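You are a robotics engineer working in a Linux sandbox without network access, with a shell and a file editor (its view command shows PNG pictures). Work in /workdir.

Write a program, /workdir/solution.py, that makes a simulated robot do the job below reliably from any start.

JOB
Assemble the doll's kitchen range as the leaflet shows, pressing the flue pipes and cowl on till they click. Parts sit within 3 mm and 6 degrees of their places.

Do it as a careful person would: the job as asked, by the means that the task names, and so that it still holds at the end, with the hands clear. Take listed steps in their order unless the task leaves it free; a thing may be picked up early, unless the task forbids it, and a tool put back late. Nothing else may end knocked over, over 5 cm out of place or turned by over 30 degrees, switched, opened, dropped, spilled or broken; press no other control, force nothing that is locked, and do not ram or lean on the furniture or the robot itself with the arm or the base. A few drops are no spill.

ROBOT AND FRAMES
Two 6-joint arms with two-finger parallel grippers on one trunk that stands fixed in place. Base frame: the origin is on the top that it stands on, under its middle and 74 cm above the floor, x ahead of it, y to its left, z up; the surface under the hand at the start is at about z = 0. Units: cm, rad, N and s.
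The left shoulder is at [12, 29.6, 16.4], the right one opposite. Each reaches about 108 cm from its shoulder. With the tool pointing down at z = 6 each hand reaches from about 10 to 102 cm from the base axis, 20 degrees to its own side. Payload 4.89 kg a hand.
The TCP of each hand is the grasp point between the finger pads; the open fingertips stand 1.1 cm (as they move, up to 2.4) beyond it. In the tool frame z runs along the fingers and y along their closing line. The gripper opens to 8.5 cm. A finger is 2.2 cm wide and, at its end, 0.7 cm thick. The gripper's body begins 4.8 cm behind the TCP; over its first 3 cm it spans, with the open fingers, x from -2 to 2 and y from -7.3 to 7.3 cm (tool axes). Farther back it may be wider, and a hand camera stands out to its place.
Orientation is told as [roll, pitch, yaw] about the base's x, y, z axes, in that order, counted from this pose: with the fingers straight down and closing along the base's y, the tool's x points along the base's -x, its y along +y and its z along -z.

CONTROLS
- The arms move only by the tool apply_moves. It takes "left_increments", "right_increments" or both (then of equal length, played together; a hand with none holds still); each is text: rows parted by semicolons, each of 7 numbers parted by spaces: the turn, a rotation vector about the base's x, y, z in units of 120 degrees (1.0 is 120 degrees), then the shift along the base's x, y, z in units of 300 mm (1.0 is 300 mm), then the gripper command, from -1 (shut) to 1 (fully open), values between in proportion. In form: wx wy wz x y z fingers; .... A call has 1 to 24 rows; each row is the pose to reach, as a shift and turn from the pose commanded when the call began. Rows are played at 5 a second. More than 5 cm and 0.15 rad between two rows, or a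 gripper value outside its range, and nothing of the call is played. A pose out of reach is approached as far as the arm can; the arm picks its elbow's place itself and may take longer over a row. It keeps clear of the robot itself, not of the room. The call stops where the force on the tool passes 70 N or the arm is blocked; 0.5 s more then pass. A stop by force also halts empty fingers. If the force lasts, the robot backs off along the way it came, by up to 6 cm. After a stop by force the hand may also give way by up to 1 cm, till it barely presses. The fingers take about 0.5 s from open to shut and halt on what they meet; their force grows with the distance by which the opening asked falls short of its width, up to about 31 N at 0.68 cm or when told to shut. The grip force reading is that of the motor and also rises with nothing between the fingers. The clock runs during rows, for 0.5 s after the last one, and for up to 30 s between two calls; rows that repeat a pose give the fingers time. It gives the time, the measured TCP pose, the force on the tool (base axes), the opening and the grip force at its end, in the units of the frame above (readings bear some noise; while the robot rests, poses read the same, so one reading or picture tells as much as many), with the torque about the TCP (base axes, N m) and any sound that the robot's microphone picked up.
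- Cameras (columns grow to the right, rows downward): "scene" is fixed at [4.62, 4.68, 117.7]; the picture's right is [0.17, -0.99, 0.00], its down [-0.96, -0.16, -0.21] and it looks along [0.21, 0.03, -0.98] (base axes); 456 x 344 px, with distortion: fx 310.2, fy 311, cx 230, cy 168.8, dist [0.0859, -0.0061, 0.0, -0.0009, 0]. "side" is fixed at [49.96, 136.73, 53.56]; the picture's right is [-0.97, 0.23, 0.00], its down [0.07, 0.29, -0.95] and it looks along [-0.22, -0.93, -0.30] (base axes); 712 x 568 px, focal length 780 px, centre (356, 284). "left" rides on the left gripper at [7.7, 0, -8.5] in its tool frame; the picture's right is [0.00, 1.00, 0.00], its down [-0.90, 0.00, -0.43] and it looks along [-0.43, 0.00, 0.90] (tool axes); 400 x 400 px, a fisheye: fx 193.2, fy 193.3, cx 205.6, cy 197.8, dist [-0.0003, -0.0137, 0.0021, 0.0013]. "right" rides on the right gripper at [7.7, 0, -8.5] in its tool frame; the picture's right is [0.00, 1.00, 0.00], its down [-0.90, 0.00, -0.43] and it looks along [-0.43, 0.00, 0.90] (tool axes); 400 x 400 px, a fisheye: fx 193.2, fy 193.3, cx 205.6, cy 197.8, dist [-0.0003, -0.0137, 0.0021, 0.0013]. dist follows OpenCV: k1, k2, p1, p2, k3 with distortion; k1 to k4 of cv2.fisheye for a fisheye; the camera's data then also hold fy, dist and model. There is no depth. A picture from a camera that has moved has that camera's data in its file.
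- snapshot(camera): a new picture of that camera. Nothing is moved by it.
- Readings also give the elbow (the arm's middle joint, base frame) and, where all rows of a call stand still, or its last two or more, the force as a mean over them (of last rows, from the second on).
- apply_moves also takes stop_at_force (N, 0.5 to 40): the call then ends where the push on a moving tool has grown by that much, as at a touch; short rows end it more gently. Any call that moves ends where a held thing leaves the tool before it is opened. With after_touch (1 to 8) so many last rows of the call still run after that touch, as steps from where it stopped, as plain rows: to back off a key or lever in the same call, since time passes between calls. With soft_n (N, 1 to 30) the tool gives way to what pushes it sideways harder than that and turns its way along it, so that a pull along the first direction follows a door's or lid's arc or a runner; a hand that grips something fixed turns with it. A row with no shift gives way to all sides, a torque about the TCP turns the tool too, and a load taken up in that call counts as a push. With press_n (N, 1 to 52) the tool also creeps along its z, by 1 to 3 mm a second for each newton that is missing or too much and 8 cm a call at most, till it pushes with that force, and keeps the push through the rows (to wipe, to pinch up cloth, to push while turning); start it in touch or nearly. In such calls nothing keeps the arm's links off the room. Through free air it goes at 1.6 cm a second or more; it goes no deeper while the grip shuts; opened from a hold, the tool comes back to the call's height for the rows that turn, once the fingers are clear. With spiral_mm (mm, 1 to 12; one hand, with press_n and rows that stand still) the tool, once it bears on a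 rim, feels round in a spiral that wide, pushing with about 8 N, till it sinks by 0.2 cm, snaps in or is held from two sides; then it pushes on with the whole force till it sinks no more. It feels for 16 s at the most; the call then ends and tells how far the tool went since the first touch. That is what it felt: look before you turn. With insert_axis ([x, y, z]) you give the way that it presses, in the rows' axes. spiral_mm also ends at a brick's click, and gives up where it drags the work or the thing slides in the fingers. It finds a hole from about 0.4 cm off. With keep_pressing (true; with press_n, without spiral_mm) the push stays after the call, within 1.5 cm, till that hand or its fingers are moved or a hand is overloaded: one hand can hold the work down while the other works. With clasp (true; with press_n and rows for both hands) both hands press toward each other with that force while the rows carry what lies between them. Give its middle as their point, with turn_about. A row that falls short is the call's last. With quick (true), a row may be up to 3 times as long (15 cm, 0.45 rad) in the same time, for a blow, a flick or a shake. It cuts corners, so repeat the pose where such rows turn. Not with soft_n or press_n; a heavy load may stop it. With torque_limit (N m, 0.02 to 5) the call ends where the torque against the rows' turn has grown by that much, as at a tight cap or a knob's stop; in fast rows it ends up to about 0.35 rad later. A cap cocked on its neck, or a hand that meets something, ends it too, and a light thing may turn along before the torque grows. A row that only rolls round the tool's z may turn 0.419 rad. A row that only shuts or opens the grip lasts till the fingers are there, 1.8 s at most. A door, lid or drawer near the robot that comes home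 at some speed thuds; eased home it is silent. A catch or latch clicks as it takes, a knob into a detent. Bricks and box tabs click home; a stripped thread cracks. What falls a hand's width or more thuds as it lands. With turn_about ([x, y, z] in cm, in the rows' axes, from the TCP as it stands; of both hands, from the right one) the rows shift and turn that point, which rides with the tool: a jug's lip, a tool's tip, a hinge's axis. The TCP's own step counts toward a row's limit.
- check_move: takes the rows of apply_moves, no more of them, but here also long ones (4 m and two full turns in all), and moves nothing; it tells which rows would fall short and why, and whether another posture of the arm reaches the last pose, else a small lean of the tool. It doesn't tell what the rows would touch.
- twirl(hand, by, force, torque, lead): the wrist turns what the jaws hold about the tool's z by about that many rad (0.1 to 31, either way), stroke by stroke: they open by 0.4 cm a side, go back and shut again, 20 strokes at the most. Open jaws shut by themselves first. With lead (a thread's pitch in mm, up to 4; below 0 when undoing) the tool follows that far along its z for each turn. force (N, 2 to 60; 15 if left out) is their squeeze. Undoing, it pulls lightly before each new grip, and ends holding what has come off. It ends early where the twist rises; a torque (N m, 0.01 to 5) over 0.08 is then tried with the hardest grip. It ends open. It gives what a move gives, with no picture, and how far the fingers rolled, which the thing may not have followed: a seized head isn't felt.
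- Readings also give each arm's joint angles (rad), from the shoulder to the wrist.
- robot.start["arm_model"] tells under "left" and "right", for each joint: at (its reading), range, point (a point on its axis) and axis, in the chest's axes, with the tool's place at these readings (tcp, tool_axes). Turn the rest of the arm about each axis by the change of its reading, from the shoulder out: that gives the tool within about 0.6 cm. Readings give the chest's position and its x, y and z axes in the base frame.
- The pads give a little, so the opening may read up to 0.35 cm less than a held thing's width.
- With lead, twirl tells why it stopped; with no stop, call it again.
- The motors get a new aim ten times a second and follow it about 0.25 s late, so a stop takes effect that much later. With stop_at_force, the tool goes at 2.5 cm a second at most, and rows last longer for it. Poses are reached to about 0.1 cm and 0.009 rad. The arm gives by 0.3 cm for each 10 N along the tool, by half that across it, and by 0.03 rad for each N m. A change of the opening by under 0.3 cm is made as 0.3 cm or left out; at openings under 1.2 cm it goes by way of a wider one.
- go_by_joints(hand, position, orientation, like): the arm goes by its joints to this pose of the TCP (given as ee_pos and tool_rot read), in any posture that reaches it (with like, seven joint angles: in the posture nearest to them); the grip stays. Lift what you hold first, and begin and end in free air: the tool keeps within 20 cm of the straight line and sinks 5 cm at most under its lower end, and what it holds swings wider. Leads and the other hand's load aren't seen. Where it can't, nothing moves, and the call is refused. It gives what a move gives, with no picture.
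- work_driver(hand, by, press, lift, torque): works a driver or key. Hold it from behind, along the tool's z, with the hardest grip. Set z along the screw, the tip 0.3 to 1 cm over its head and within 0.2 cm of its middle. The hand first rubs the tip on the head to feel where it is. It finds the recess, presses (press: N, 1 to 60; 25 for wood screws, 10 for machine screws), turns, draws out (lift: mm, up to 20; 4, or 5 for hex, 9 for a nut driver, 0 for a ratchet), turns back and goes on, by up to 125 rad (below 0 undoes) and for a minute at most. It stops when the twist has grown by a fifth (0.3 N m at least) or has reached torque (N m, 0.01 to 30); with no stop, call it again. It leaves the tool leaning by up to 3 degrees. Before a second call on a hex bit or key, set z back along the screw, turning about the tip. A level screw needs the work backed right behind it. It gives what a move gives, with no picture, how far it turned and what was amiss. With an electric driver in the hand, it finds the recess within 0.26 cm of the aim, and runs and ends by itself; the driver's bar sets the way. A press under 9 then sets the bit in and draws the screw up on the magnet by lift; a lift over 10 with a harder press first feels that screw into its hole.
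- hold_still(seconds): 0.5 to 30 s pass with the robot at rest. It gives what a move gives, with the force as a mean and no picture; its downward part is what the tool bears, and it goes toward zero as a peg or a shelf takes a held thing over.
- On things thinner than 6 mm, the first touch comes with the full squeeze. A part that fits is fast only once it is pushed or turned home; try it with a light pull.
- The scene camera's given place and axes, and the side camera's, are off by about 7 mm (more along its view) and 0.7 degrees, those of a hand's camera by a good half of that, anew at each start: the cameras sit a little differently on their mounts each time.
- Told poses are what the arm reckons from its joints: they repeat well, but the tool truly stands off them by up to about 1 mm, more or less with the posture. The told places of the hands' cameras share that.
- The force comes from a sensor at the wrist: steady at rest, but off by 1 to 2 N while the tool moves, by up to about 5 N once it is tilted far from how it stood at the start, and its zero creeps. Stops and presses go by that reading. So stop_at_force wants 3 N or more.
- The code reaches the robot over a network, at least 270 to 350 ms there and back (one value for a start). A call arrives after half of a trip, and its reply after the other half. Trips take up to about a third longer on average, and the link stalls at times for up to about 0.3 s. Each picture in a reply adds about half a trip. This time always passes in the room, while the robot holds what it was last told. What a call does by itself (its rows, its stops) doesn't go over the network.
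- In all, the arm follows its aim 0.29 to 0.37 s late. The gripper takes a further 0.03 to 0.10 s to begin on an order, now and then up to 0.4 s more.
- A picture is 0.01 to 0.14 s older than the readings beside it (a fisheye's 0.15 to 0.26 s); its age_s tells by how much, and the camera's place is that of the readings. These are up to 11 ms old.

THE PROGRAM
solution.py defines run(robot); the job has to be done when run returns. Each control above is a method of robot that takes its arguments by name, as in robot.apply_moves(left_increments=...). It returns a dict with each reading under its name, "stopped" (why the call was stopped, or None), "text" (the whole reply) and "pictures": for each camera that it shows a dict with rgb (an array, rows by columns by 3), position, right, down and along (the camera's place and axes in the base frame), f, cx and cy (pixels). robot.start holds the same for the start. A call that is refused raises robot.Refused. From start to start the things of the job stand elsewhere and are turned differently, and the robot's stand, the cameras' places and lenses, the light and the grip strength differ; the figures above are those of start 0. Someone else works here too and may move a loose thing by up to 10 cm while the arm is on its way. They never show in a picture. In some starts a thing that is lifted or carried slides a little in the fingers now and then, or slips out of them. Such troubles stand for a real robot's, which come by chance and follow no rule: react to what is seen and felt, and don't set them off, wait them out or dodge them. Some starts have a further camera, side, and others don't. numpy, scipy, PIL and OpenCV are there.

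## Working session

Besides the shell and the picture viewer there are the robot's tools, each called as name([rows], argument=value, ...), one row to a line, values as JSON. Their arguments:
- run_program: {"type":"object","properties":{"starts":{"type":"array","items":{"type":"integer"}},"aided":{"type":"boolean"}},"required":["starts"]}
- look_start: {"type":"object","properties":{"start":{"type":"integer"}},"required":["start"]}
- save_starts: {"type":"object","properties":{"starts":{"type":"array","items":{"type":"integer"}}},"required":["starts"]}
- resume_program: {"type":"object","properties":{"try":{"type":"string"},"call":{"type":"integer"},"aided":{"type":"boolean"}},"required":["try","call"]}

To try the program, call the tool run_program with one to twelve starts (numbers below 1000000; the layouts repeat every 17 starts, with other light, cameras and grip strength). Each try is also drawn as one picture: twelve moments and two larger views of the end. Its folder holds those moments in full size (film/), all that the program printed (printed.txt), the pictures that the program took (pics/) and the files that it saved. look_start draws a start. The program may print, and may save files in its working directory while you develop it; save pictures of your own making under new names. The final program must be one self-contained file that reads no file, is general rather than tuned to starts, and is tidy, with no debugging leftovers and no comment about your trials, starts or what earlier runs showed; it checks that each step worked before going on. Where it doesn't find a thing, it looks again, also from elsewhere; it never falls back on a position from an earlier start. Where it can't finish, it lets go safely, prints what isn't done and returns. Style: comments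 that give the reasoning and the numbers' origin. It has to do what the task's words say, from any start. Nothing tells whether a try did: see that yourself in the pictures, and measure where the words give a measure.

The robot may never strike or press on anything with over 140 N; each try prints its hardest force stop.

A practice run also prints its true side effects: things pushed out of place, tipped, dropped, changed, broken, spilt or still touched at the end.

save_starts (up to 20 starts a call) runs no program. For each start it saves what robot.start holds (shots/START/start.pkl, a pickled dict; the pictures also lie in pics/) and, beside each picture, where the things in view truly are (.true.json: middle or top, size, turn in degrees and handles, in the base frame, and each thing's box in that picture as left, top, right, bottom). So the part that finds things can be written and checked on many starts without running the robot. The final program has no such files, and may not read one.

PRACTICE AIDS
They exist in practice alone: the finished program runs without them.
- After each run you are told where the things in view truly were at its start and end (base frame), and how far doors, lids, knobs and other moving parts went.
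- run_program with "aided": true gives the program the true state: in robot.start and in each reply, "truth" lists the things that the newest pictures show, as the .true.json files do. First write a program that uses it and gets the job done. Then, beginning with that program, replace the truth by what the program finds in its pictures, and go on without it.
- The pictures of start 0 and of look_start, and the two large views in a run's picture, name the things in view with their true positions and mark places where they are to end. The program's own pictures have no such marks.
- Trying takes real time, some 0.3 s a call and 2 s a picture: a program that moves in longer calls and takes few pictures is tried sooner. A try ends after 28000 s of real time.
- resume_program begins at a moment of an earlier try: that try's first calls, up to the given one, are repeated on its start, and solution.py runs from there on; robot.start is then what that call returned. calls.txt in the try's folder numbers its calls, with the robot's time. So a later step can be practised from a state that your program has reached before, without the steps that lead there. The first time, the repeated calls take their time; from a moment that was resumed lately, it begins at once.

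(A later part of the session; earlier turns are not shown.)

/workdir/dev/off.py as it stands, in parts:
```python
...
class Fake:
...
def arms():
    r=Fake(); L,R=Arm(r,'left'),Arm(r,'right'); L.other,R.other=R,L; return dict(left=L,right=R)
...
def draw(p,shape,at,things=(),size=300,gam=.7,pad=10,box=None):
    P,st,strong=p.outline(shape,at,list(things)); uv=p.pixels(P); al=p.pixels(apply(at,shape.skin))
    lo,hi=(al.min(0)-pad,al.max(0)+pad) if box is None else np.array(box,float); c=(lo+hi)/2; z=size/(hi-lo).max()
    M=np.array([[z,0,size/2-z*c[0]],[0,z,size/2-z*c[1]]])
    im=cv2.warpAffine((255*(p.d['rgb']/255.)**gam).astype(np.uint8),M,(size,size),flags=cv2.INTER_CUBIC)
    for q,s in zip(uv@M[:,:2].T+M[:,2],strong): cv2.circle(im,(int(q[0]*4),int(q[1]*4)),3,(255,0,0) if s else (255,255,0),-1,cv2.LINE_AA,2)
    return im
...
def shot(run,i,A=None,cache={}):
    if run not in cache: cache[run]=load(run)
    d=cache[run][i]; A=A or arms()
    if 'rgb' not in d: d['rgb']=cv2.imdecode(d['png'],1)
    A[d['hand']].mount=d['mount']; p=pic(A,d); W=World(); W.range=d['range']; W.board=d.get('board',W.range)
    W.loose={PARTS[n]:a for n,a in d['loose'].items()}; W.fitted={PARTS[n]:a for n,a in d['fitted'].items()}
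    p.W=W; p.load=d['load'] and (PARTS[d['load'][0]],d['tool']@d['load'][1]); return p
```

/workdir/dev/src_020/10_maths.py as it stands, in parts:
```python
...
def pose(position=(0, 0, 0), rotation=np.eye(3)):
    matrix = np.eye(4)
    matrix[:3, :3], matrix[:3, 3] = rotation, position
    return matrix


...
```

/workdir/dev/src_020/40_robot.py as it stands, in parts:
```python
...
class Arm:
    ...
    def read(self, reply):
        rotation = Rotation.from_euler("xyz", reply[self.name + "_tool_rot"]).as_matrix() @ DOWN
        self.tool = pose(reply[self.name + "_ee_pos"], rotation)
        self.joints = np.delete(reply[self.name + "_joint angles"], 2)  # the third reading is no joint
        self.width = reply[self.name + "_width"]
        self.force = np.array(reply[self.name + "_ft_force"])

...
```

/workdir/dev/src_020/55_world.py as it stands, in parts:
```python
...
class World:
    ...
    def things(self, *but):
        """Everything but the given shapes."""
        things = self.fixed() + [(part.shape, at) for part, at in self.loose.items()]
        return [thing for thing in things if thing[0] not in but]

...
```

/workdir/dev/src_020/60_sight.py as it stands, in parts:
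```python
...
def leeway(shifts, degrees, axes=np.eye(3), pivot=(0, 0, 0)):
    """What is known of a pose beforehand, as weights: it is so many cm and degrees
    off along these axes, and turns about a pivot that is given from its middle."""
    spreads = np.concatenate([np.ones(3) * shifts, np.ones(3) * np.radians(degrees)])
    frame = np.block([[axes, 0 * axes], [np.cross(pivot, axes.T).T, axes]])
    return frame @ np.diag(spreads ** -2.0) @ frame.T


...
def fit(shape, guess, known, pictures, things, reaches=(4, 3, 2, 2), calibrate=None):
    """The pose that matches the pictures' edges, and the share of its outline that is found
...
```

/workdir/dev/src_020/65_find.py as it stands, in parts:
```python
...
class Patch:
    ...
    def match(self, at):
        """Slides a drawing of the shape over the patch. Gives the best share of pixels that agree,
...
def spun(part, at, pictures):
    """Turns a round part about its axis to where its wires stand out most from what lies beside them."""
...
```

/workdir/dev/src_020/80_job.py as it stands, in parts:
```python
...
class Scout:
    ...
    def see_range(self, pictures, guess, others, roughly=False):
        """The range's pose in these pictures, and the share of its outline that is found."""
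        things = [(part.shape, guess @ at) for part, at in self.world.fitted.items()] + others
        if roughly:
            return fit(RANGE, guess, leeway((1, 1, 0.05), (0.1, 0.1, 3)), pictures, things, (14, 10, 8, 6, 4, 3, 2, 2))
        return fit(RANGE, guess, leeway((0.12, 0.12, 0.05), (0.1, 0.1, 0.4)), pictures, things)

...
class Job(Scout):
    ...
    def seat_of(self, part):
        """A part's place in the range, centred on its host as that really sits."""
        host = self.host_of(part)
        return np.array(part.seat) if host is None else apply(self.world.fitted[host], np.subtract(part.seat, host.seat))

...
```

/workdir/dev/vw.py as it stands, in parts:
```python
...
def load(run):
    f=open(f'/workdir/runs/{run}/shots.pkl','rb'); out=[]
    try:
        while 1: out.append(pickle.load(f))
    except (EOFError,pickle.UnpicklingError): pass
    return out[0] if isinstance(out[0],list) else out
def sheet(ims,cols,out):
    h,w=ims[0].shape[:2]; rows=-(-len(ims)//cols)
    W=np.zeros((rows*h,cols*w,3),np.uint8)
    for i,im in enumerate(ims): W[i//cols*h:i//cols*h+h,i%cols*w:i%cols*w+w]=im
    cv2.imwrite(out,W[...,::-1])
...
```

```bash
cd /workdir; cat > dev/sides.py <<'E'
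# first side look of each carry: truth offset before it against the fit
import sys,glob,re,numpy as np
rows=[]
for f in sorted(glob.glob('/workdir/runs/%03d_start*/log.txt'%int(sys.argv[1]))):
    s=f.split('start')[1].split('/')[0]; cur=None; th=None; n=0
    for l in open(f):
        m=re.match(r' *(\d+) p(\d+) c(\d+) +(.*)',l)
        if not m: continue
        t,p,c,r=m.groups()
        k=re.match(r'move ([a-z ]+?) (left|right)',r)
        if k: cur=k.group(1); n=0; th=None
        k=re.match(r'TRUTH held \((.*?)\) tool \((.*?)\) tilt (\d+) (\d+)',r)
        if k and th is None: th=(p,np.array(k.group(1).split(),float),int(k.group(3)),int(k.group(4)))
        k=re.match(r'side (\d) (\S+) \[.*?\] (\S+) \[(.*?)\|(.*?)\]',r)
        if k and th and n==0:
            rows.append(dict(part=cur,s=s,p=p,n=int(k.group(1)),f=float(k.group(2)),b=float(k.group(3)),d=np.array(k.group(4).split(),float),a=np.linalg.norm(np.array(k.group(5).split(),float)),t=th[1],tt=th[2]-th[3],slid='SLID' in r)); n+=1
for name in dict.fromkeys(r['part'] for r in rows):
    R=[r for r in rows if r['part']==name]; bz=np.median([r['t'][2] for r in R])
    real=lambda r: abs(r['t'][2]-bz)>.13 or abs(r['tt'])>3 or np.linalg.norm(r['t'][:2])>.25
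    fm=lambda r:'[%s:%s%s %d%+d fit z%.2f xy%.2f %d° true z%.2f xy%.2f %d°]'%(r['s'],r['p'],'' if r['n'] else '!',100*r['f'],100*(r['b']-r['f']),r['d'][2],np.linalg.norm(r['d'][:2]),r['a'],r['t'][2]-bz,np.linalg.norm(r['t'][:2]),r['tt'])
    print(name,len(R),'quiet %d'%sum(not real(r) and not r['slid'] for r in R))
    for lab,sel in (('  hit  ',lambda r:real(r) and r['slid']),('  MISS ',lambda r:real(r) and not r['slid']),('  FALSE',lambda r:not real(r) and r['slid'])):
        if any(map(sel,R)) and (len(sys.argv)<3 or name in sys.argv[2:]): print(lab,' '.join(fm(r) for r in R if sel(r)))
E
python3 dev/sides.py 20
```

```text
grate 11 quiet 10
  hit   [52:27 42+25 fit z-0.50 xy0.01 0° true z-0.46 xy0.08 1°]
loaf tin 14 quiet 2
  MISS  [64:38 69-1 fit z-0.08 xy0.05 0° true z-0.16 xy0.14 -1°] [80:36 60+4 fit z0.05 xy0.04 8° true z0.00 xy0.11 4°]
  FALSE [51:36 54+8 fit z0.14 xy0.09 0° true z0.03 xy0.17 1°] [52:33 63+5 fit z0.08 xy0.03 0° true z-0.06 xy0.08 0°] [54:43 62+8 fit z0.11 xy0.07 0° true z0.01 xy0.09 0°] [58:43 54+10 fit z0.25 xy0.16 6° true z0.00 xy0.13 -1°] [59:35 55+15 fit z0.20 xy0.08 0° true z0.00 xy0.04 -1°] [61:51 56+12 fit z0.20 xy0.11 1° true z0.00 xy0.13 -2°] [67:36 62+10 fit z0.14 xy0.12 1° true z0.01 xy0.16 0°] [74:38 53+9 fit z0.12 xy0.08 0° true z-0.05 xy0.06 1°] [77:42 52+9 fit z0.25 xy0.12 6° true z0.04 xy0.07 -1°] [77:61 61+7 fit z0.13 xy0.13 0° true z0.05 xy0.18 0°]
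coal 13 quiet 9
  MISS  [58:67 53-1 fit z0.19 xy0.09 2° true z0.16 xy0.09 1°] [64:49 69+2 fit z0.01 xy0.05 0° true z-0.24 xy0.09 9°]
  FALSE [77:73 39+34 fit z0.05 xy0.24 3° true z-0.02 xy0.22 0°] [80:44 54+17 fit z0.10 xy0.13 6° true z-0.05 xy0.24 0°]
ash pan 12 quiet 9
  hit   [61:77 45+12 fit z0.29 xy0.01 3° true z-0.24 xy0.06 178°]
  FALSE [52:53 59+8 fit z0.00 xy0.05 0° true z-0.07 xy0.06 1°] [70:60 62+6 fit z0.03 xy0.08 3° true z-0.08 xy0.11 2°]
oven door 12 quiet 12
fire door 12 quiet 6
  hit   [80:145 76+5 fit z-0.22 xy0.04 0° true z-0.27 xy0.11 1°]
  MISS  [74:79 87+1 fit z-0.10 xy0.04 2° true z-0.17 xy0.01 1°]
  FALSE [58:96 80+6 fit z0.09 xy0.22 1° true z0.01 xy0.15 0°] [61:104 66+6 fit z0.15 xy0.05 0° true z0.02 xy0.11 -1°] [70:82 68+6 fit z0.17 xy0.02 1° true z0.03 xy0.09 1°] [77:96 75+9 fit z0.24 xy0.02 1° true z-0.02 xy0.04 1°]
hob 14 quiet 14
long pipe 11 quiet 11
brass pipe 11 quiet 9
  FALSE [74:112 69+7 fit z0.11 xy0.05 5° true z0.00 xy0.03 0°] [77:117 64+8 fit z-0.07 xy0.11 0° true z-0.10 xy0.11 1°]
cowl 11 quiet 8
  FALSE [58:121 76+7 fit z0.09 xy0.01 0° true z0.10 xy0.11 0°] [64:107 83+6 fit z0.10 xy0.01 1° true z-0.02 xy0.01 1°] [67:102 73+5 fit z0.06 xy0.08 2° true z0.00 xy0.11 0°]
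pot 17 quiet 6
  hit   [58:175 50+12 fit z0.24 xy0.29 4° true z0.20 xy0.38 2°]
  FALSE [51:103 47+9 fit z-1.79 xy0.42 28° true z0.01 xy0.11 0°] [52:112 60+8 fit z0.23 xy0.19 3° true z-0.01 xy0.12 2°] [54:118 57+9 fit z0.22 xy0.18 1° true z0.01 xy0.17 0°] [58:154 28+30 fit z0.34 xy0.10 5° true z0.07 xy0.06 2°] [64:115 55+14 fit z0.34 xy0.12 0° true z0.00 xy0.01 2°] [67:111 65+5 fit z0.21 xy0.01 0° true z-0.10 xy0.03 1°] [67:124 45+25 fit z0.29 xy0.04 3° true z0.05 xy0.06 1°] [74:130 52+5 fit z0.23 xy0.13 3° true z-0.01 xy0.02 0°] [74:151 43+10 fit z0.28 xy0.16 0° true z0.11 xy0.07 1°] [77:131 56+11 fit z0.27 xy0.09 0° true z-0.01 xy0.10 0°]
cover 11 quiet 8
  FALSE [54:126 70+13 fit z-0.06 xy0.14 1° true z-0.02 xy0.12 0°] [61:148 69+7 fit z-0.15 xy0.02 0° true z0.00 xy0.06 1°] [77:142 69+5 fit z-0.29 xy0.06 7° true z-0.02 xy0.07 1°]
kettle 29 quiet 6
  hit   [61:185 65+13 fit z-0.62 xy0.30 24° true z-0.31 xy0.04 1°] [61:197 47+32 fit z-0.50 xy0.65 40° true z-1.21 xy0.55 111°] [61:207 56+15 fit z0.01 xy0.13 22° true z-0.28 xy0.41 48°] [61:216 65+8 fit z-0.23 xy0.07 0° true z0.10 xy0.21 6°] [64:160 71+9 fit z-0.14 xy0.17 3° true z-0.18 xy0.02 2°] [67:188 53+25 fit z-0.67 xy0.42 33° true z-0.28 xy0.06 4°] [67:200 54+18 fit z-0.32 xy0.14 9° true z-1.19 xy0.74 95°] [67:218 50+18 fit z-0.74 xy0.39 32° true z-1.35 xy0.71 97°] [67:247 63+17 fit z0.38 xy0.42 19° true z-1.26 xy0.66 113°] [70:167 65+12 fit z0.27 xy0.93 52° true z-0.29 xy0.19 1°] [77:150 66+7 fit z0.19 xy0.10 6° true z0.16 xy0.17 1°] [77:161 56+13 fit z0.27 xy0.37 19° true z-0.26 xy0.17 2°]
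  MISS  [67:167 64+2 fit z-0.01 xy0.03 0° true z-0.31 xy0.23 2°] [67:308 74+1 fit z0.15 xy0.06 2° true z0.26 xy0.38 48°]
  FALSE [51:132 56+12 fit z-0.11 xy0.21 6° true z0.05 xy0.07 1°] [52:128 69+6 fit z0.15 xy0.05 1° true z0.13 xy0.10 1°] [54:134 71+6 fit z0.54 xy0.95 41° true z-0.04 xy0.09 1°] [61:156 62+14 fit z0.36 xy0.34 4° true z0.00 xy0.05 0°] [64:150 71+6 fit z0.04 xy0.10 4° true z0.04 xy0.09 1°] [67:295 62+12 fit z0.19 xy0.07 6° true z0.10 xy0.13 1°] [70:157 71+6 fit z0.06 xy0.00 5° true z0.12 xy0.11 1°] [70:188 66+16 fit z-0.44 xy0.02 9° true z-0.13 xy0.04 3°] [74:167 65+4 fit z0.08 xy0.10 5° true z0.04 xy0.06 1°]
lid 14 quiet 5
  FALSE [51:140 47+15 fit z0.40 xy0.01 21° true z0.00 xy0.05 0°] [51:159 47+17 fit z0.08 xy0.14 31° true z0.00 xy0.08 1°] [54:162 56+16 fit z0.15 xy0.09 8° true z0.00 xy0.09 1°] [54:178 46+14 fit z0.11 xy0.17 31° true z0.02 xy0.05 1°] [58:201 65+4 fit z0.06 xy0.06 1° true z-0.01 xy0.07 1°] [64:168 51+13 fit z0.17 xy0.01 2° true z-0.04 xy0.09 1°] [70:196 50+16 fit z0.33 xy0.05 20° true z0.02 xy0.06 1°] [70:204 46+13 fit z0.20 xy0.12 4° true z-0.01 xy0.02 1°] [77:172 56+19 fit z0.30 xy0.04 1° true z-0.01 xy0.11 0°]
```

```bash
cd /workdir; for n in kettle pot lid; do for f in runs/020_start*/log.txt; do grep -B3 "check $n" $f | grep -E "TRUTH seat|check $n" | awk -v s=${f:14:2} '/TRUTH/{t=$0; sub(/.*seat /,"",t)} /check/{c=$0; p=$2; sub(/.*check [a-z]+ /,"",c); print s,p,t,"|",c}'; done | sed 's/\.00 tilt/ t/' | cut -c1-150; echo; done
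```

```text
51 p136 (0.07 0.14 0.08) yaw -89 t 0 | 0.56 [-0.11 0.03 0.07|-0.1 -0.0 2.0] 0.51 [-0.17 -0.01 0.28|-1.4 -3.0 -0.1]
52 p132 (0.02 0.13 0.08) yaw -90 t 0 | 0.66 [-0.04 0.09 0.12|-0.0 0.0 1.0] 0.63 [-0.03 0.10 0.21|-0.1 -0.6 -0.0]
54 p158 (-0.05 -0.05 0.08) yaw -90 t 0 | 0.64 [-0.12 -0.11 0.11|-0.0 0.0 3.0] 0.60 [-0.17 -0.12 0.19|-0.6 0.4 0.0]
58 p195 (0.02 0.03 0.08) yaw -91 t 0 | 0.55 [-0.12 0.04 0.15|-0.1 0.1 2.0] 0.49 [-0.21 -0.00 0.27|4.3 -7.0 -0.1]
59 p148 (0.04 -0.09 0.08) yaw -90 t 0 | 0.65 [-0.02 0.03 0.14|0.0 0.1 0.0] 0.56 [-0.04 0.10 0.31|0.9 -1.7 -0.0]
61 p179 (-0.23 0.12 0.08) yaw -94 t 0 | 0.65 [-0.27 0.09 0.14|-0.1 -0.1 1.0] 0.61 [-0.20 0.09 0.23|-0.2 -4.5 -0.0]
61 p220 (0.52 3.66 -4.52) yaw 142 t 113 | 0.35 [-0.07 0.07 0.02|0.3 0.0 -133.0] 0.38 [-0.03 0.10 -0.05|-14.2 -4.1 0.0]
64 p154 (-0.12 0.16 0.08) yaw -97 t 0 | 0.71 [-0.09 0.05 0.08|0.0 0.1 -6.0] 0.70 [-0.11 0.05 0.12|0.4 0.4 -0.0]
64 p164 (-0.15 0.16 0.08) yaw -90 t 0 | 0.71 [-0.09 0.02 0.09|0.0 0.1 0.0] 0.69 [-0.10 0.02 0.14|0.4 -0.1 -0.0]
67 p161 (0.10 -0.01 0.08) yaw -89 t 0 | 0.61 [-0.01 0.00 0.10|-0.0 0.1 5.0] 0.57 [-0.04 -0.01 0.19|-0.4 0.1 0.0]
67 p312 (1.21 3.32 -4.82) yaw 165 t 129 | 0.37 [-0.11 0.06 0.01|-0.0 0.1 -136.0] 0.38 [-0.08 0.06 -0.03|-13.9 0.7 0.0]
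70 p161 (0.08 0.06 0.08) yaw -82 t 0 | 0.60 [-0.09 0.04 0.10|0.1 0.1 9.0] 0.65 [-0.09 0.03 0.05|3.3 -23.9 -0.3]
70 p192 (-0.14 -0.05 0.18) yaw -88 t 10 | 0.58 [-0.13 -0.02 0.14|0.4 -0.3 -0.1] 0.58 [-0.14 -0.02 0.47|4.0 -7.2 -0.0]
74 p171 (-0.08 0.13 0.08) yaw -91 t 0 | 0.60 [-0.06 0.06 0.11|0.0 -0.0 1.0] 0.55 [-0.10 0.06 0.16|0.1 -0.3 -0.0]
77 p155 (-0.13 -0.01 0.08) yaw -89 t 0 | 0.59 [-0.21 -0.08 0.13|-0.1 0.2 1.0] 0.54 [-0.29 -0.09 0.21|-0.5 1.7 -0.0]
77 p168 (0.04 0.08 0.08) yaw -90 t 0 | 0.59 [-0.10 -0.13 0.10|-0.1 0.3 -0.0] 0.53 [-0.17 -0.15 0.19|-0.6 1.4 -0.0]

51 p110 (0.11 -0.00 -0.00) yaw -85 t 0 | 0.67 [0.09 0.05 -0.02|0.1 0.1 5.0] 0.59 [0.19 0.04 -0.22|1.5 2.0 -0.0]
51 p120 (0.01 0.04 -0.00) yaw -88 t 0 | 0.66 [0.07 0.08 0.02|0.0 0.0 3.0] 0.61 [0.15 0.06 -0.11|2.2 2.1 0.0]
52 p116 (-0.11 0.03 -0.00) yaw 88 t 0 | 0.68 [-0.04 -0.00 0.00|0.1 0.1 178.0] 0.60 [0.04 -0.02 -0.17|0.8 1.2 0.0]
54 p122 (-0.01 0.00 -0.00) yaw 90 t 0 | 0.67 [0.01 -0.10 -0.03|0.3 -0.1 179.0] 0.60 [0.10 -0.10 -0.18|-1.4 -1.1 0.0]
58 p148 (0.09 0.09 -0.00) yaw -97 t 0 | 0.51 [0.08 0.05 -0.01|0.2 0.4 174.0] 0.51 [0.10 -0.00 -0.14|1.6 3.5 0.0]
58 p179 (-0.04 0.03 -0.00) yaw -92 t 0 | 0.57 [0.05 -0.05 -0.06|0.4 0.1 179.0] 0.52 [0.18 -0.02 -0.25|1.0 -4.7 -0.0]
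59 p132 (0.07 0.08 -0.00) yaw 89 t 0 | 0.70 [0.10 -0.03 -0.02|-0.0 0.2 178.0] 0.67 [0.18 -0.02 -0.11|-1.5 -1.8 0.0]
61 p144 (-0.03 0.06 -0.00) yaw 88 t 0 | 0.63 [0.06 0.06 0.02|-0.0 0.1 3.0] 0.60 [0.09 0.06 -0.02|2.0 0.4 0.0]
64 p138 (-0.05 0.07 -0.00) yaw -87 t 0 | 0.72 [0.07 0.02 -0.02|-0.0 -0.0 2.0] 0.67 [0.11 -0.00 -0.11|-1.9 -0.4 0.0]
67 p118 (0.20 -0.02 -0.00) yaw 98 t 0 | 0.61 [0.17 -0.08 -0.03|0.0 0.1 10.0] 0.55 [0.24 -0.10 -0.17|-2.8 0.2 -0.0]
67 p142 (-0.04 -0.04 -0.00) yaw 89 t 0 | 0.60 [0.03 -0.08 0.01|0.4 0.2 179.0] 0.57 [0.10 -0.10 -0.11|-1.4 -0.2 0.0]
70 p145 (-0.10 0.00 -0.00) yaw -89 t 0 | 0.63 [0.05 -0.01 -0.03|-0.1 0.2 1.0] 0.57 [0.08 -0.02 -0.16|0.2 0.4 -0.0]
74 p144 (0.00 0.14 -0.00) yaw 95 t 0 | 0.62 [0.18 0.05 -0.02|-0.3 -0.1 -174.0] 0.60 [0.20 0.04 -0.08|1.5 1.9 -0.0]
74 p155 (0.02 0.08 -0.00) yaw 90 t 0 | 0.54 [0.16 0.02 -0.07|-0.1 -0.2 -178.0] 0.52 [0.19 -0.02 -0.23|-1.2 -0.6 0.0]
77 p138 (-0.03 -0.07 -0.00) yaw -90 t 0 | 0.65 [-0.07 -0.14 0.02|-0.1 0.0 0.0] 0.62 [-0.05 -0.15 -0.05|-0.7 -0.2 0.0]

51 p162 (0.11 0.00 0.25) yaw -61 t 20 | 0.61 [-0.16 -0.06 0.03|0.1 0.0 -0.0] 0.48 [-0.28 -0.15 0.80|7.2 -11.4 0.0]
52 p140 (-0.15 -0.05 -0.05) yaw -162 t 0 | 0.81 [-0.04 0.02 0.00|-0.0 -0.1 0.0] 0.81 [-0.04 0.02 0.01|-0.0 -0.8 0.0]
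54 p187 (-0.04 -0.01 -0.05) yaw -76 t 0 | 0.78 [-0.08 0.01 0.05|-0.0 -0.2 0.0] 0.79 [-0.08 0.01 0.07|0.0 -0.8 0.0]
58 p203 (-0.13 -0.02 -0.05) yaw -172 t 0 | 0.74 [-0.21 0.06 0.08|-0.1 -0.1 0.0] 0.74 [-0.22 0.06 0.15|0.1 0.4 -0.0]
59 p154 (0.03 0.01 -0.05) yaw 135 t 0 | 0.81 [-0.03 -0.03 0.03|-0.0 -0.1 0.0] 0.82 [-0.04 -0.03 0.05|-0.0 -0.4 0.0]
61 p271 (1.84 -0.45 -4.85) yaw 37 t 75 | 0.26 [-0.10 0.14 -0.01|-0.0 0.0 0.0] 0.35 [-0.11 0.42 -0.03|-8.3 12.2 0.2]
64 p170 (-0.04 0.04 -0.05) yaw 28 t 0 | 0.81 [-0.02 -0.03 0.03|0.1 -0.1 0.0] 0.81 [-0.03 -0.03 0.05|0.8 -0.5 -0.0]
67 p364 (-0.05 0.06 -5.65) yaw -165 t 101 | 0.33 [-0.13 -0.11 0.01|-0.0 -0.0 -0.0] 0.37 [-0.45 -0.04 0.67|-10.8 -8.9 0.1]
70 p206 (-0.17 0.04 -0.05) yaw 47 t 0 | 0.76 [-0.16 0.04 0.07|0.0 -0.1 0.0] 0.76 [-0.17 0.04 0.11|0.4 -0.4 -0.0]
74 p177 (-0.04 0.12 -0.05) yaw 142 t 0 | 0.79 [-0.08 0.02 0.04|-0.0 -0.2 -0.0] 0.79 [-0.08 0.02 0.06|0.1 -1.2 -0.0]
77 p174 (0.03 0.03 -0.05) yaw -134 t 0 | 0.79 [-0.09 -0.02 0.04|0.0 -0.2 -0.0] 0.79 [-0.10 -0.02 0.07|0.4 -0.8 -0.0]
```

```bash
cd /workdir; cat > dev/seated.py <<'E'
# crops of a part drawn at its nominal seat (range fitted, xy fitted): seated.py part run/start:idx,...
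exec(open('dev/off.py').read())
part=PARTS[sys.argv[1]]; ims=[]
for a in sys.argv[2:]:
    r,idx=a.split(':'); r='%03d_start%s'%(int(r.split('/')[0]),r.split('/')[1]); A=arms()
    ps=[shot(r,int(i),A) for i in idx.split(',')]; J=Job(Fake()); J.world=W=ps[0].W
    fr=J.see_range(ps,W.range,[])[0]; seat=fr@pose(J.seat_of(part))
    at,f=fit(part.plain.shape,seat,leeway((.12,.12,.001),(.01,.01,2)),ps,W.things(part.shape)); at=spun(part,at,ps); print(f)
    ims+=[draw(p,part.shape,at,W.things(part.shape),size=int(os.environ.get('S',400)),pad=6) for p in ps]
sheet(ims,4,'/tmp/a.png')
E
./py dev/seated.py kettle 20/52:129,130,131,132 20/64:161,162,163,164
```

```text
0.6776224136788748
0.7277936070931069
```

View /tmp/a.png

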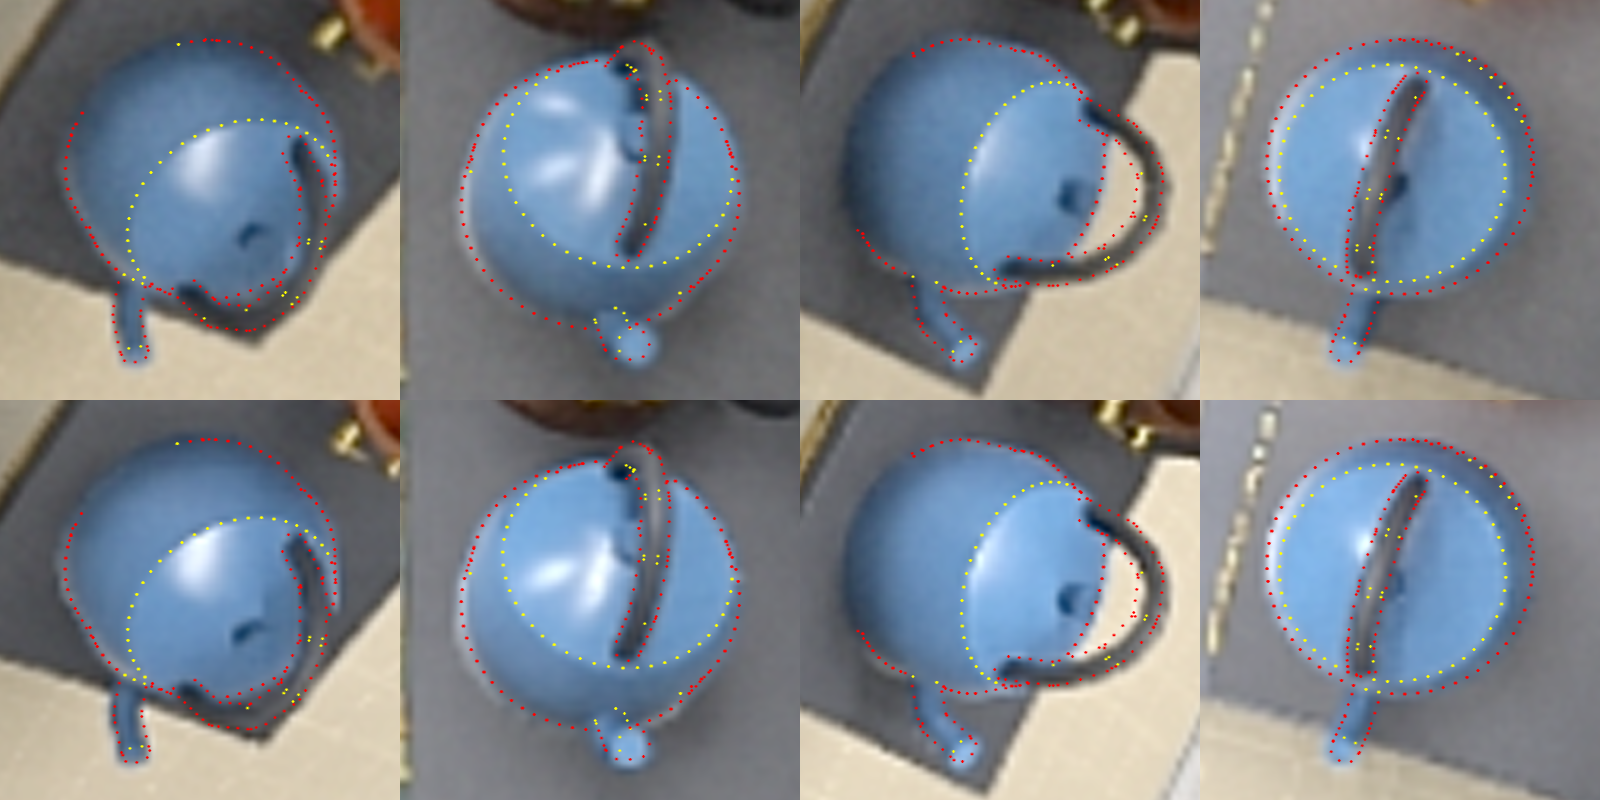

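```bash
cd /workdir; cat > dev/slips.py <<'E'
exec(open('dev/off.py').read())
import re
for r in sorted(sum((glob.glob('/workdir/runs/%03d_start*'%int(n)) for n in sys.argv[1:]),[])):
    L=[re.match(r' *(\d+) p(-?\d+) c(\d+) +(.*)',l) for l in open(r+'/log.txt')]; L=[m.groups() for m in L if m]; S=None; n=0
    for i,(t,p,c,x) in enumerate(L):
        k=re.match(r'move ([a-z ]+?) (left|right) (\w+)',x)
        if k: cur=k.group(1); fin=k.group(3)
        if x.startswith('shut'): ts,cs=int(t),int(c); n+=1
        if x.startswith('STOP') and 'held thing' in x:
            S=S or load(r[14:]); p=int(p); a=S[p]['truth'].get(TRUE[cur]); b=next((d['truth'].get(TRUE[cur]) for d in S[p+1:p+4] if d['truth'].get(TRUE[cur])!=a),None)
            print(r[14:],'grip#%d'%n,cur,fin,'p%d'%p,'+%ds +%dcalls'%(int(t)-ts,int(c)-cs),x[16:22],a['centre'],'->',b and (b['centre'],b['tilt']),'range y',round(S[p]['range'][1,3]))
E
./py dev/slips.py 18 20; N=7 ./py dev/part.py 20 "loaf tin" 58 77 59| cut -c1-250;  N=4 ./py dev/part.py 20 "hob" 70 74| cut -c1-250; N=4 ./py dev/part.py 20 "coal" 59 54 77 80| cut -c1-250
```

```text
018_start70 grip#4 oven door False p73 +10s +7calls row 19 [32.0, 43.2, 6.1] -> ([23.4, 35.0, 1.5], 90) range y 7
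018_start74 grip#1 hob True p26 +6s +5calls row 7  [44.0, 17.4, 6.9] -> ([33.0, 13.1, 2.7], 8) range y 7
018_start80 grip#1 loaf tin True p26 +5s +5calls row 4  [19.1, 24.9, 6.9] -> ([19.9, 23.1, 2.0], 0) range y -3
020_start52 grip#3 coal True p38 +5s +4calls row 6  [18.5, 31.2, 1.8] -> ([19.7, 14.2, 1.8], 0) range y 2
020_start58 grip#9 fire door False p87 +4s +2calls row 8  [36.0, 29.9, 1.3] -> ([38.2, 32.2, 1.3], 90) range y -3
020_start58 grip#21 lid True p197 +2s +2calls row 5  [19.2, -32.1, 1.9] -> ([19.2, -31.7, 1.9], 0) range y -3
020_start61 grip#4 ash pan True p67 +5s +4calls row 5  [38.8, 23.7, 1.8] -> ([42.6, 17.8, 1.6], 175) range y 7
020_start61 grip#5 ash pan True p72 +3s +2calls row 8  [42.6, 17.8, 1.6] -> ([43.3, 17.9, 1.6], 175) range y 7
020_start64 grip#1 grate True p25 +8s +4calls row 17 [10.7, 24.3, 0.7] -> ([23.0, 11.6, 2.6], 23) range y 2
020_start64 grip#7 ash pan True p56 +7s +4calls row 10 [43.2, -13.9, 1.8] -> ([33.4, 4.0, 1.6], 175) range y 2
020_start70 grip#1 grate True p30 +5s +4calls row 5  [12.3, 21.7, 0.7] -> ([12.1, 19.1, 0.7], 0) range y 7
020_start74 grip#10 hob True p88 +3s +2calls row 8  [44.0, 17.5, 1.9] -> ([46.7, 17.0, 1.9], 0) range y 7
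020_start74 grip#11 hob True p92 +2s +2calls row 6  [45.2, 23.0, 1.9] -> ([45.1, 22.9, 1.9], 0) range y 7
020_start80 grip#2 grate True p28 +7s +4calls row 15 [35.2, -23.0, 1.6] -> ([27.2, 0.9, 7.6], 90) range y -3
020_start80 grip#6 coal True p81 +5s +4calls row 5  [25.8, 24.1, 1.8] -> ([24.9, 14.5, 1.8], 180) range y -2
020_start80 grip#13 hob True p173 +68s +35calls row 4  [26.0, -2.3, 11.8] -> ([24.5, -2.1, 10.1], 2) range y -2
020_start80 grip#13 hob True p173 +74s +39calls row 3  [26.0, -2.3, 11.8] -> ([24.5, -2.1, 10.1], 2) range y -2
58:insp?p33 search near loaf tin 
  312 p36 c165 left False (0 0 0.9) 1.3 15.9 40.0 w4.08 down 
  393 p40 c202 left True (0 0 1.1) 0.3 0.5 20.0 w2.32 SLID(p43) 0.42 0.43 0.41 0.38 0.41 0.44 0.40 0.50 0.42 !p55 the loaf tin did not go in down 
  664 p58 c323 right True (0 0 1.1) 0.3 0.5 20.0 w2.32 0.10 SEAT (0.00 -0.08 0.16) yaw 92.00 tilt 0 chk 0.58  DONE loaf tin 473.70
59:
  248 p32 c135 right True (0 0 1.1) 0.3 0.3 20.0 w2.32 SLID(p35) 0.27 0.23 0.27 0.27 0.30 0.27 0.21 SEAT (-0.15 0.05 0.17) yaw -90.00 tilt 0 chk 0.66  DONE loaf tin 261.90
77:
  315 p36 c170 right False (0 0 1.1) 0.3 30.2 30.0 w2.31 down 
  371 p39 c200 right True (0 0 1.1) 0.3 0.1 20.0 w2.28 SLID(p42) 0.42 0.44 0.41 0.42 0.45 SLID(p49) 0.27 0.24 0.31 0.26 0.29 0.30 0.23 0.29 !p57 the loaf tin did not go in down 
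  729 p58 c351 left True (0 0 1.1) 0.3 0.3 20.0 w2.31 SLID(p61) 0.19 SEAT (-0.14 0.02 0.16) yaw -91.00 tilt 0 chk 0.70  DONE loaf tin 520.30
70:
  1014 p85 c544 left True (0 0 0.8) 1.0 0.9 0.0 w5.79 0.36 0.41 0.35 0.42 0.30 0.55 0.52 0.47 0.34 !p100 the hob did not go in down 
  1220 p101 c659 left True (0 0 0.8) 1.0 0.8 0.0 w5.79 0.04 SEAT (0.00 -0.00 -0.02) yaw -90.00 tilt 0 chk 0.78  DONE hob 286.00
74:
  1147 p87 c583 right True (0 0 0.8) 1.0 1.0 0.0 w5.80 !p88 the held thing left the to down shove hob -0.13 False 
  1238 p91 c627 right True (0 0 0.8) 1.0 1.2 0.0 w5.80 !p92 the held thing left the to 
  1269 p93 c645 left True (0 0 0.8) 1.0 1.2 0.0 w5.80 0.32 0.00 SEAT (-0.15 0.01 -0.02) yaw -90.00 tilt 0 chk 0.76  DONE hob 231.00
54:
  570 p47 c278 right False (0 0 0.8) 1.3 44.1 30.0 w2.91 down 
  641 p52 c316 right True (0 0 0.8) 1.0 0.5 25.0 w3.19 -0.28 rub True -0.05 -0.06 SEAT (0.17 -0.04 0.06) yaw -20.00 tilt 0 chk 0.44  rub True -0.06 -0.05 SEAT (-0.02 -0.01 0.06) yaw -21.00 tilt 0 SEAT (-0.02 -0.01 0.06) yaw -21.00 tilt 0 chk 0.49  DO
59:
  515 p49 c250 right False (0 0 0.8) 0.6 58.3 30.0 w3.19 down 
  577 p53 c283 right False (0 0 0.8) 0.0 15.1 28.2 w3.12 down 
  648 p58 c320 left True (0 0 0.8) 1.0 0.9 25.0 w3.15 -0.21 rub True -0.08 -0.07 SEAT (0.11 0.07 0.06) yaw -127.00 tilt 0 chk 0.41  DONE coal 284.00
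77:
  841 p65 c407 left False (0 0 0.8) 0.6 8.3 15.0 w3.21 down 
  906 p70 c442 left True (0 0 0.8) 1.0 0.7 25.0 w3.15 SLID(p73) -0.16 rub True -0.04 -0.05 SEAT (-0.03 0.07 0.06) yaw -60.00 tilt 0 chk 0.48  rub True -0.03 -0.04 SEAT (-0.07 -0.03 0.06) yaw -61.00 tilt 0 SEAT (-0.07 -0.03 0.06) yaw -61.00 tilt 0 chk
80:
  534 p41 c315 right True (0 0 0.8) 1.0 0.4 25.0 w3.16 SLID(p44) 2.35 2.15 2.53 2.34 2.40 2.12 2.21 2.56 2.55 SLID(p56) 2.29 2.11 2.47 2.30 !p59 the coal did not go in down 
  829 p62 c466 right True (0 0 0.8) 1.0 0.0 25.0 w3.16 2.12 1.99 2.18 2.19 2.08 1.94 1.93 2.22 2.31 !p77 the coal did not go in down 
  1082 p80 c590 right True (0 0 0.8) 1.0 0.1 25.0 w3.16 !p81 the held thing left the to insp?p82 search near coal True 
  1137 p87 c629 left False (0 0 0.8) 1.3 59.9 30.0 !p87 the left arm fell short  ...12 more
```

```bash
cd /workdir; cat > dev/firsts.py <<'E'
# per part: the depths of the probes of each carry without SLID
import sys,glob,re
out={}
for f in sorted(sum((glob.glob('/workdir/runs/%03d_start*/log.txt'%int(r)) for r in sys.argv[1:]),[])):
    s=f.split('start')[1].split('/')[0]; cur=None
    for l in open(f):
        m=re.match(r' *(\d+) p(\d+) c(\d+) +(.*)',l)
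        if not m: continue
        t,p,c,r=m.groups(); k=re.match(r'move ([a-z ]+?) (left|right)',r)
        if k: cur=[s+':'+p]; out.setdefault(k.group(1),[]).append(cur); dead=False
        if 'SLID' in r: dead=True
        k=re.match(r'probe \(.*?\) (\w+) (\S+)',r)
        if k and not dead: cur.append('%d'%round(100*float(k.group(2))))
for n,v in out.items():
    print('%-10s'%n,' '.join(c[1] for c in v if len(c)==2),'|',' '.join('[%s]'%' '.join(c) for c in v if len(c)>2))
E
python3 dev/firsts.py 18 20; N=9 ./py dev/part.py 20 pot 58 64 67 74 51| cut -c1-220
```

```text
grate      0 0 0 -3 -2 2 1 -4 -1 1 0 1 5 | 
coal       -18 -25 -24 -28 -28 -21 -20 -26 -10 -18 -28 | [80:62 212 199 218 219 208 194 193 222 231]
hob        5 4 -2 8 6 4 7 5 4 5 3 0 4 9 | [72:24 32 6] [77:24 36 6] [70:85 36 41 35 42 30 55 52 47 34] [74:93 32 0] [80:148 45 76 72 64 66] [80:167 80 44 78]
long pipe  19 78 21 14 22 20 84 78 14 73 21 6 | [76:34 97 17] [52:85 93 21]
brass pipe 20 20 20 14 13 12 19 17 7 22 | [58:111 103 26]
cowl       7 11 9 16 77 15 13 83 15 14 14 | 
loaf tin   4 12 -3 10 13 5 9 | 
ash pan    -5 -1 -3 5 -1 6 0 -1 -2 6 -2 -7 3 2 | 
oven door  -29 13 48 10 8 11 6 9 5 | [73:38 562 9] [52:58 480 14] [54:66 565 150] [59:75 561 560 291] [61:91 563 275]
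fire door  60 15 22 12 17 8 | [52:68 381 367 370 353 7] [59:87 366 231] [74:76 398 380 394 394 29]
pot        -5 21 2 1 6 8 -11 9 -2 1 | [77:34 28 30 -1]
cover      14 5 5 2 -2 5 10 2 0 16 1 | 
kettle     2 -2 6 10 -2 18 2 -28 | [61:171 26 -1] [67:164 68 70] [67:274 52 49 51 50 49 48 53 50 56]
lid        -12 -1 -10 -8 -7 -22 -27 -1 | 
51:
  1290 p100 c667 right True (0 0 1.9) 0.0 15.7 15.0 w3.08 SLID(p103) 0.67 0.75 SLID(p106) -0.29 SEAT (0.11 -0.00 -0.00) yaw -85.00 tilt 0 SEAT (0.11 -0.00 -0.00) yaw -85.00 tilt 0 SEAT (0.11 -0.00 -0.00) yaw -85.00 tilt 
  1437 p113 c741 right True (0 0 1.9) 0.0 14.7 15.0 w3.08 0.06 SEAT (0.01 0.04 -0.00) yaw -88.00 tilt 0 SEAT (0.01 0.04 -0.00) yaw -88.00 tilt 0 SEAT (0.01 0.04 -0.00) yaw -88.00 tilt 0 chk 0.66  DONE pot 256.20
58:
  1961 p141 c945 right True (0 0 1.9) 0.3 14.3 15.0 w3.08 0.08 SEAT (0.09 0.09 -0.00) yaw -97.00 tilt 0 SEAT (0.09 0.09 -0.00) yaw -97.00 tilt 0 SEAT (0.09 0.09 -0.00) yaw -97.00 tilt 0 chk 0.51  
  2088 p151 c1004 right True (0 0 1.9) 0.0 13.6 15.0 w3.08 SLID(p154) 0.53 0.48 SLID(p157) 0.22 0.57 0.35 SLID(p161) 0.58 0.58 0.31 0.65 0.55 0.66 0.57 0.60 !p169 the pot did not go in down 
  2398 p172 c1158 left True (0 0 1.9) 0.3 17.4 15.0 w2.96 SLID(p175) 0.13 SEAT (-0.04 0.03 -0.00) yaw -92.00 tilt 0 SEAT (-0.04 0.03 -0.00) yaw -92.00 tilt 0 SEAT (-0.04 0.03 -0.00) yaw -92.00 tilt 0 chk 0.57  DONE pot 6
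64:
  1510 p112 c790 right True (0 0 1.9) 0.0 15.4 15.0 w3.14 SLID(p115) 0.26 0.66 0.30 0.59 0.56 0.60 0.60 0.58 0.51 !p127 the pot did not go in down 
  1803 p131 c927 right True (0 0 1.9) 0.0 16.0 15.0 w3.07 -0.02 SEAT (-0.05 0.07 -0.00) yaw -87.00 tilt 0 SEAT (-0.05 0.07 -0.00) yaw -87.00 tilt 0 SEAT (-0.05 0.07 -0.00) yaw -87.00 tilt 0 chk 0.72  DONE pot 403.70
67:
  1429 p108 c771 right True (0 0 1.9) 0.0 12.0 30.0 w3.08 SLID(p111) 0.22 0.57 0.18 SEAT (0.20 -0.02 -0.00) yaw 98.00 tilt 0 SEAT (0.20 -0.02 -0.00) yaw 98.00 tilt 0 SEAT (0.20 -0.02 -0.00) yaw 98.00 tilt 0 chk 0.61  
  1600 p121 c854 right True (0 0 1.9) 0.0 15.0 15.0 w3.12 SLID(p124) 0.50 0.54 0.29 0.48 0.51 0.51 0.60 0.41 0.27 SLID(p136) 0.49 0.52 0.16 SEAT (-0.04 -0.04 -0.00) yaw 89.00 tilt 0 SEAT (-0.04 -0.04 -0.00) yaw 89.00 til
74:
  1821 p127 c903 right True (0 0 1.9) 0.0 16.3 15.0 w3.08 SLID(p130) 0.47 0.43 0.29 0.58 0.43 0.56 0.49 0.55 0.20 SEAT (0.00 0.14 -0.00) yaw 95.00 tilt 0 SEAT (0.00 0.14 -0.00) yaw 95.00 tilt 0 SEAT (0.00 0.14 -0.00) yaw
  2053 p148 c1028 right True (0 0 1.9) 0.0 14.4 15.0 w3.08 SLID(p151) 0.12 SEAT (0.02 0.08 -0.00) yaw 90.00 tilt 0 SEAT (0.02 0.08 -0.00) yaw 90.00 tilt 0 SEAT (0.02 0.08 -0.00) yaw 90.00 tilt 0 chk 0.54  DONE pot 337.90
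```

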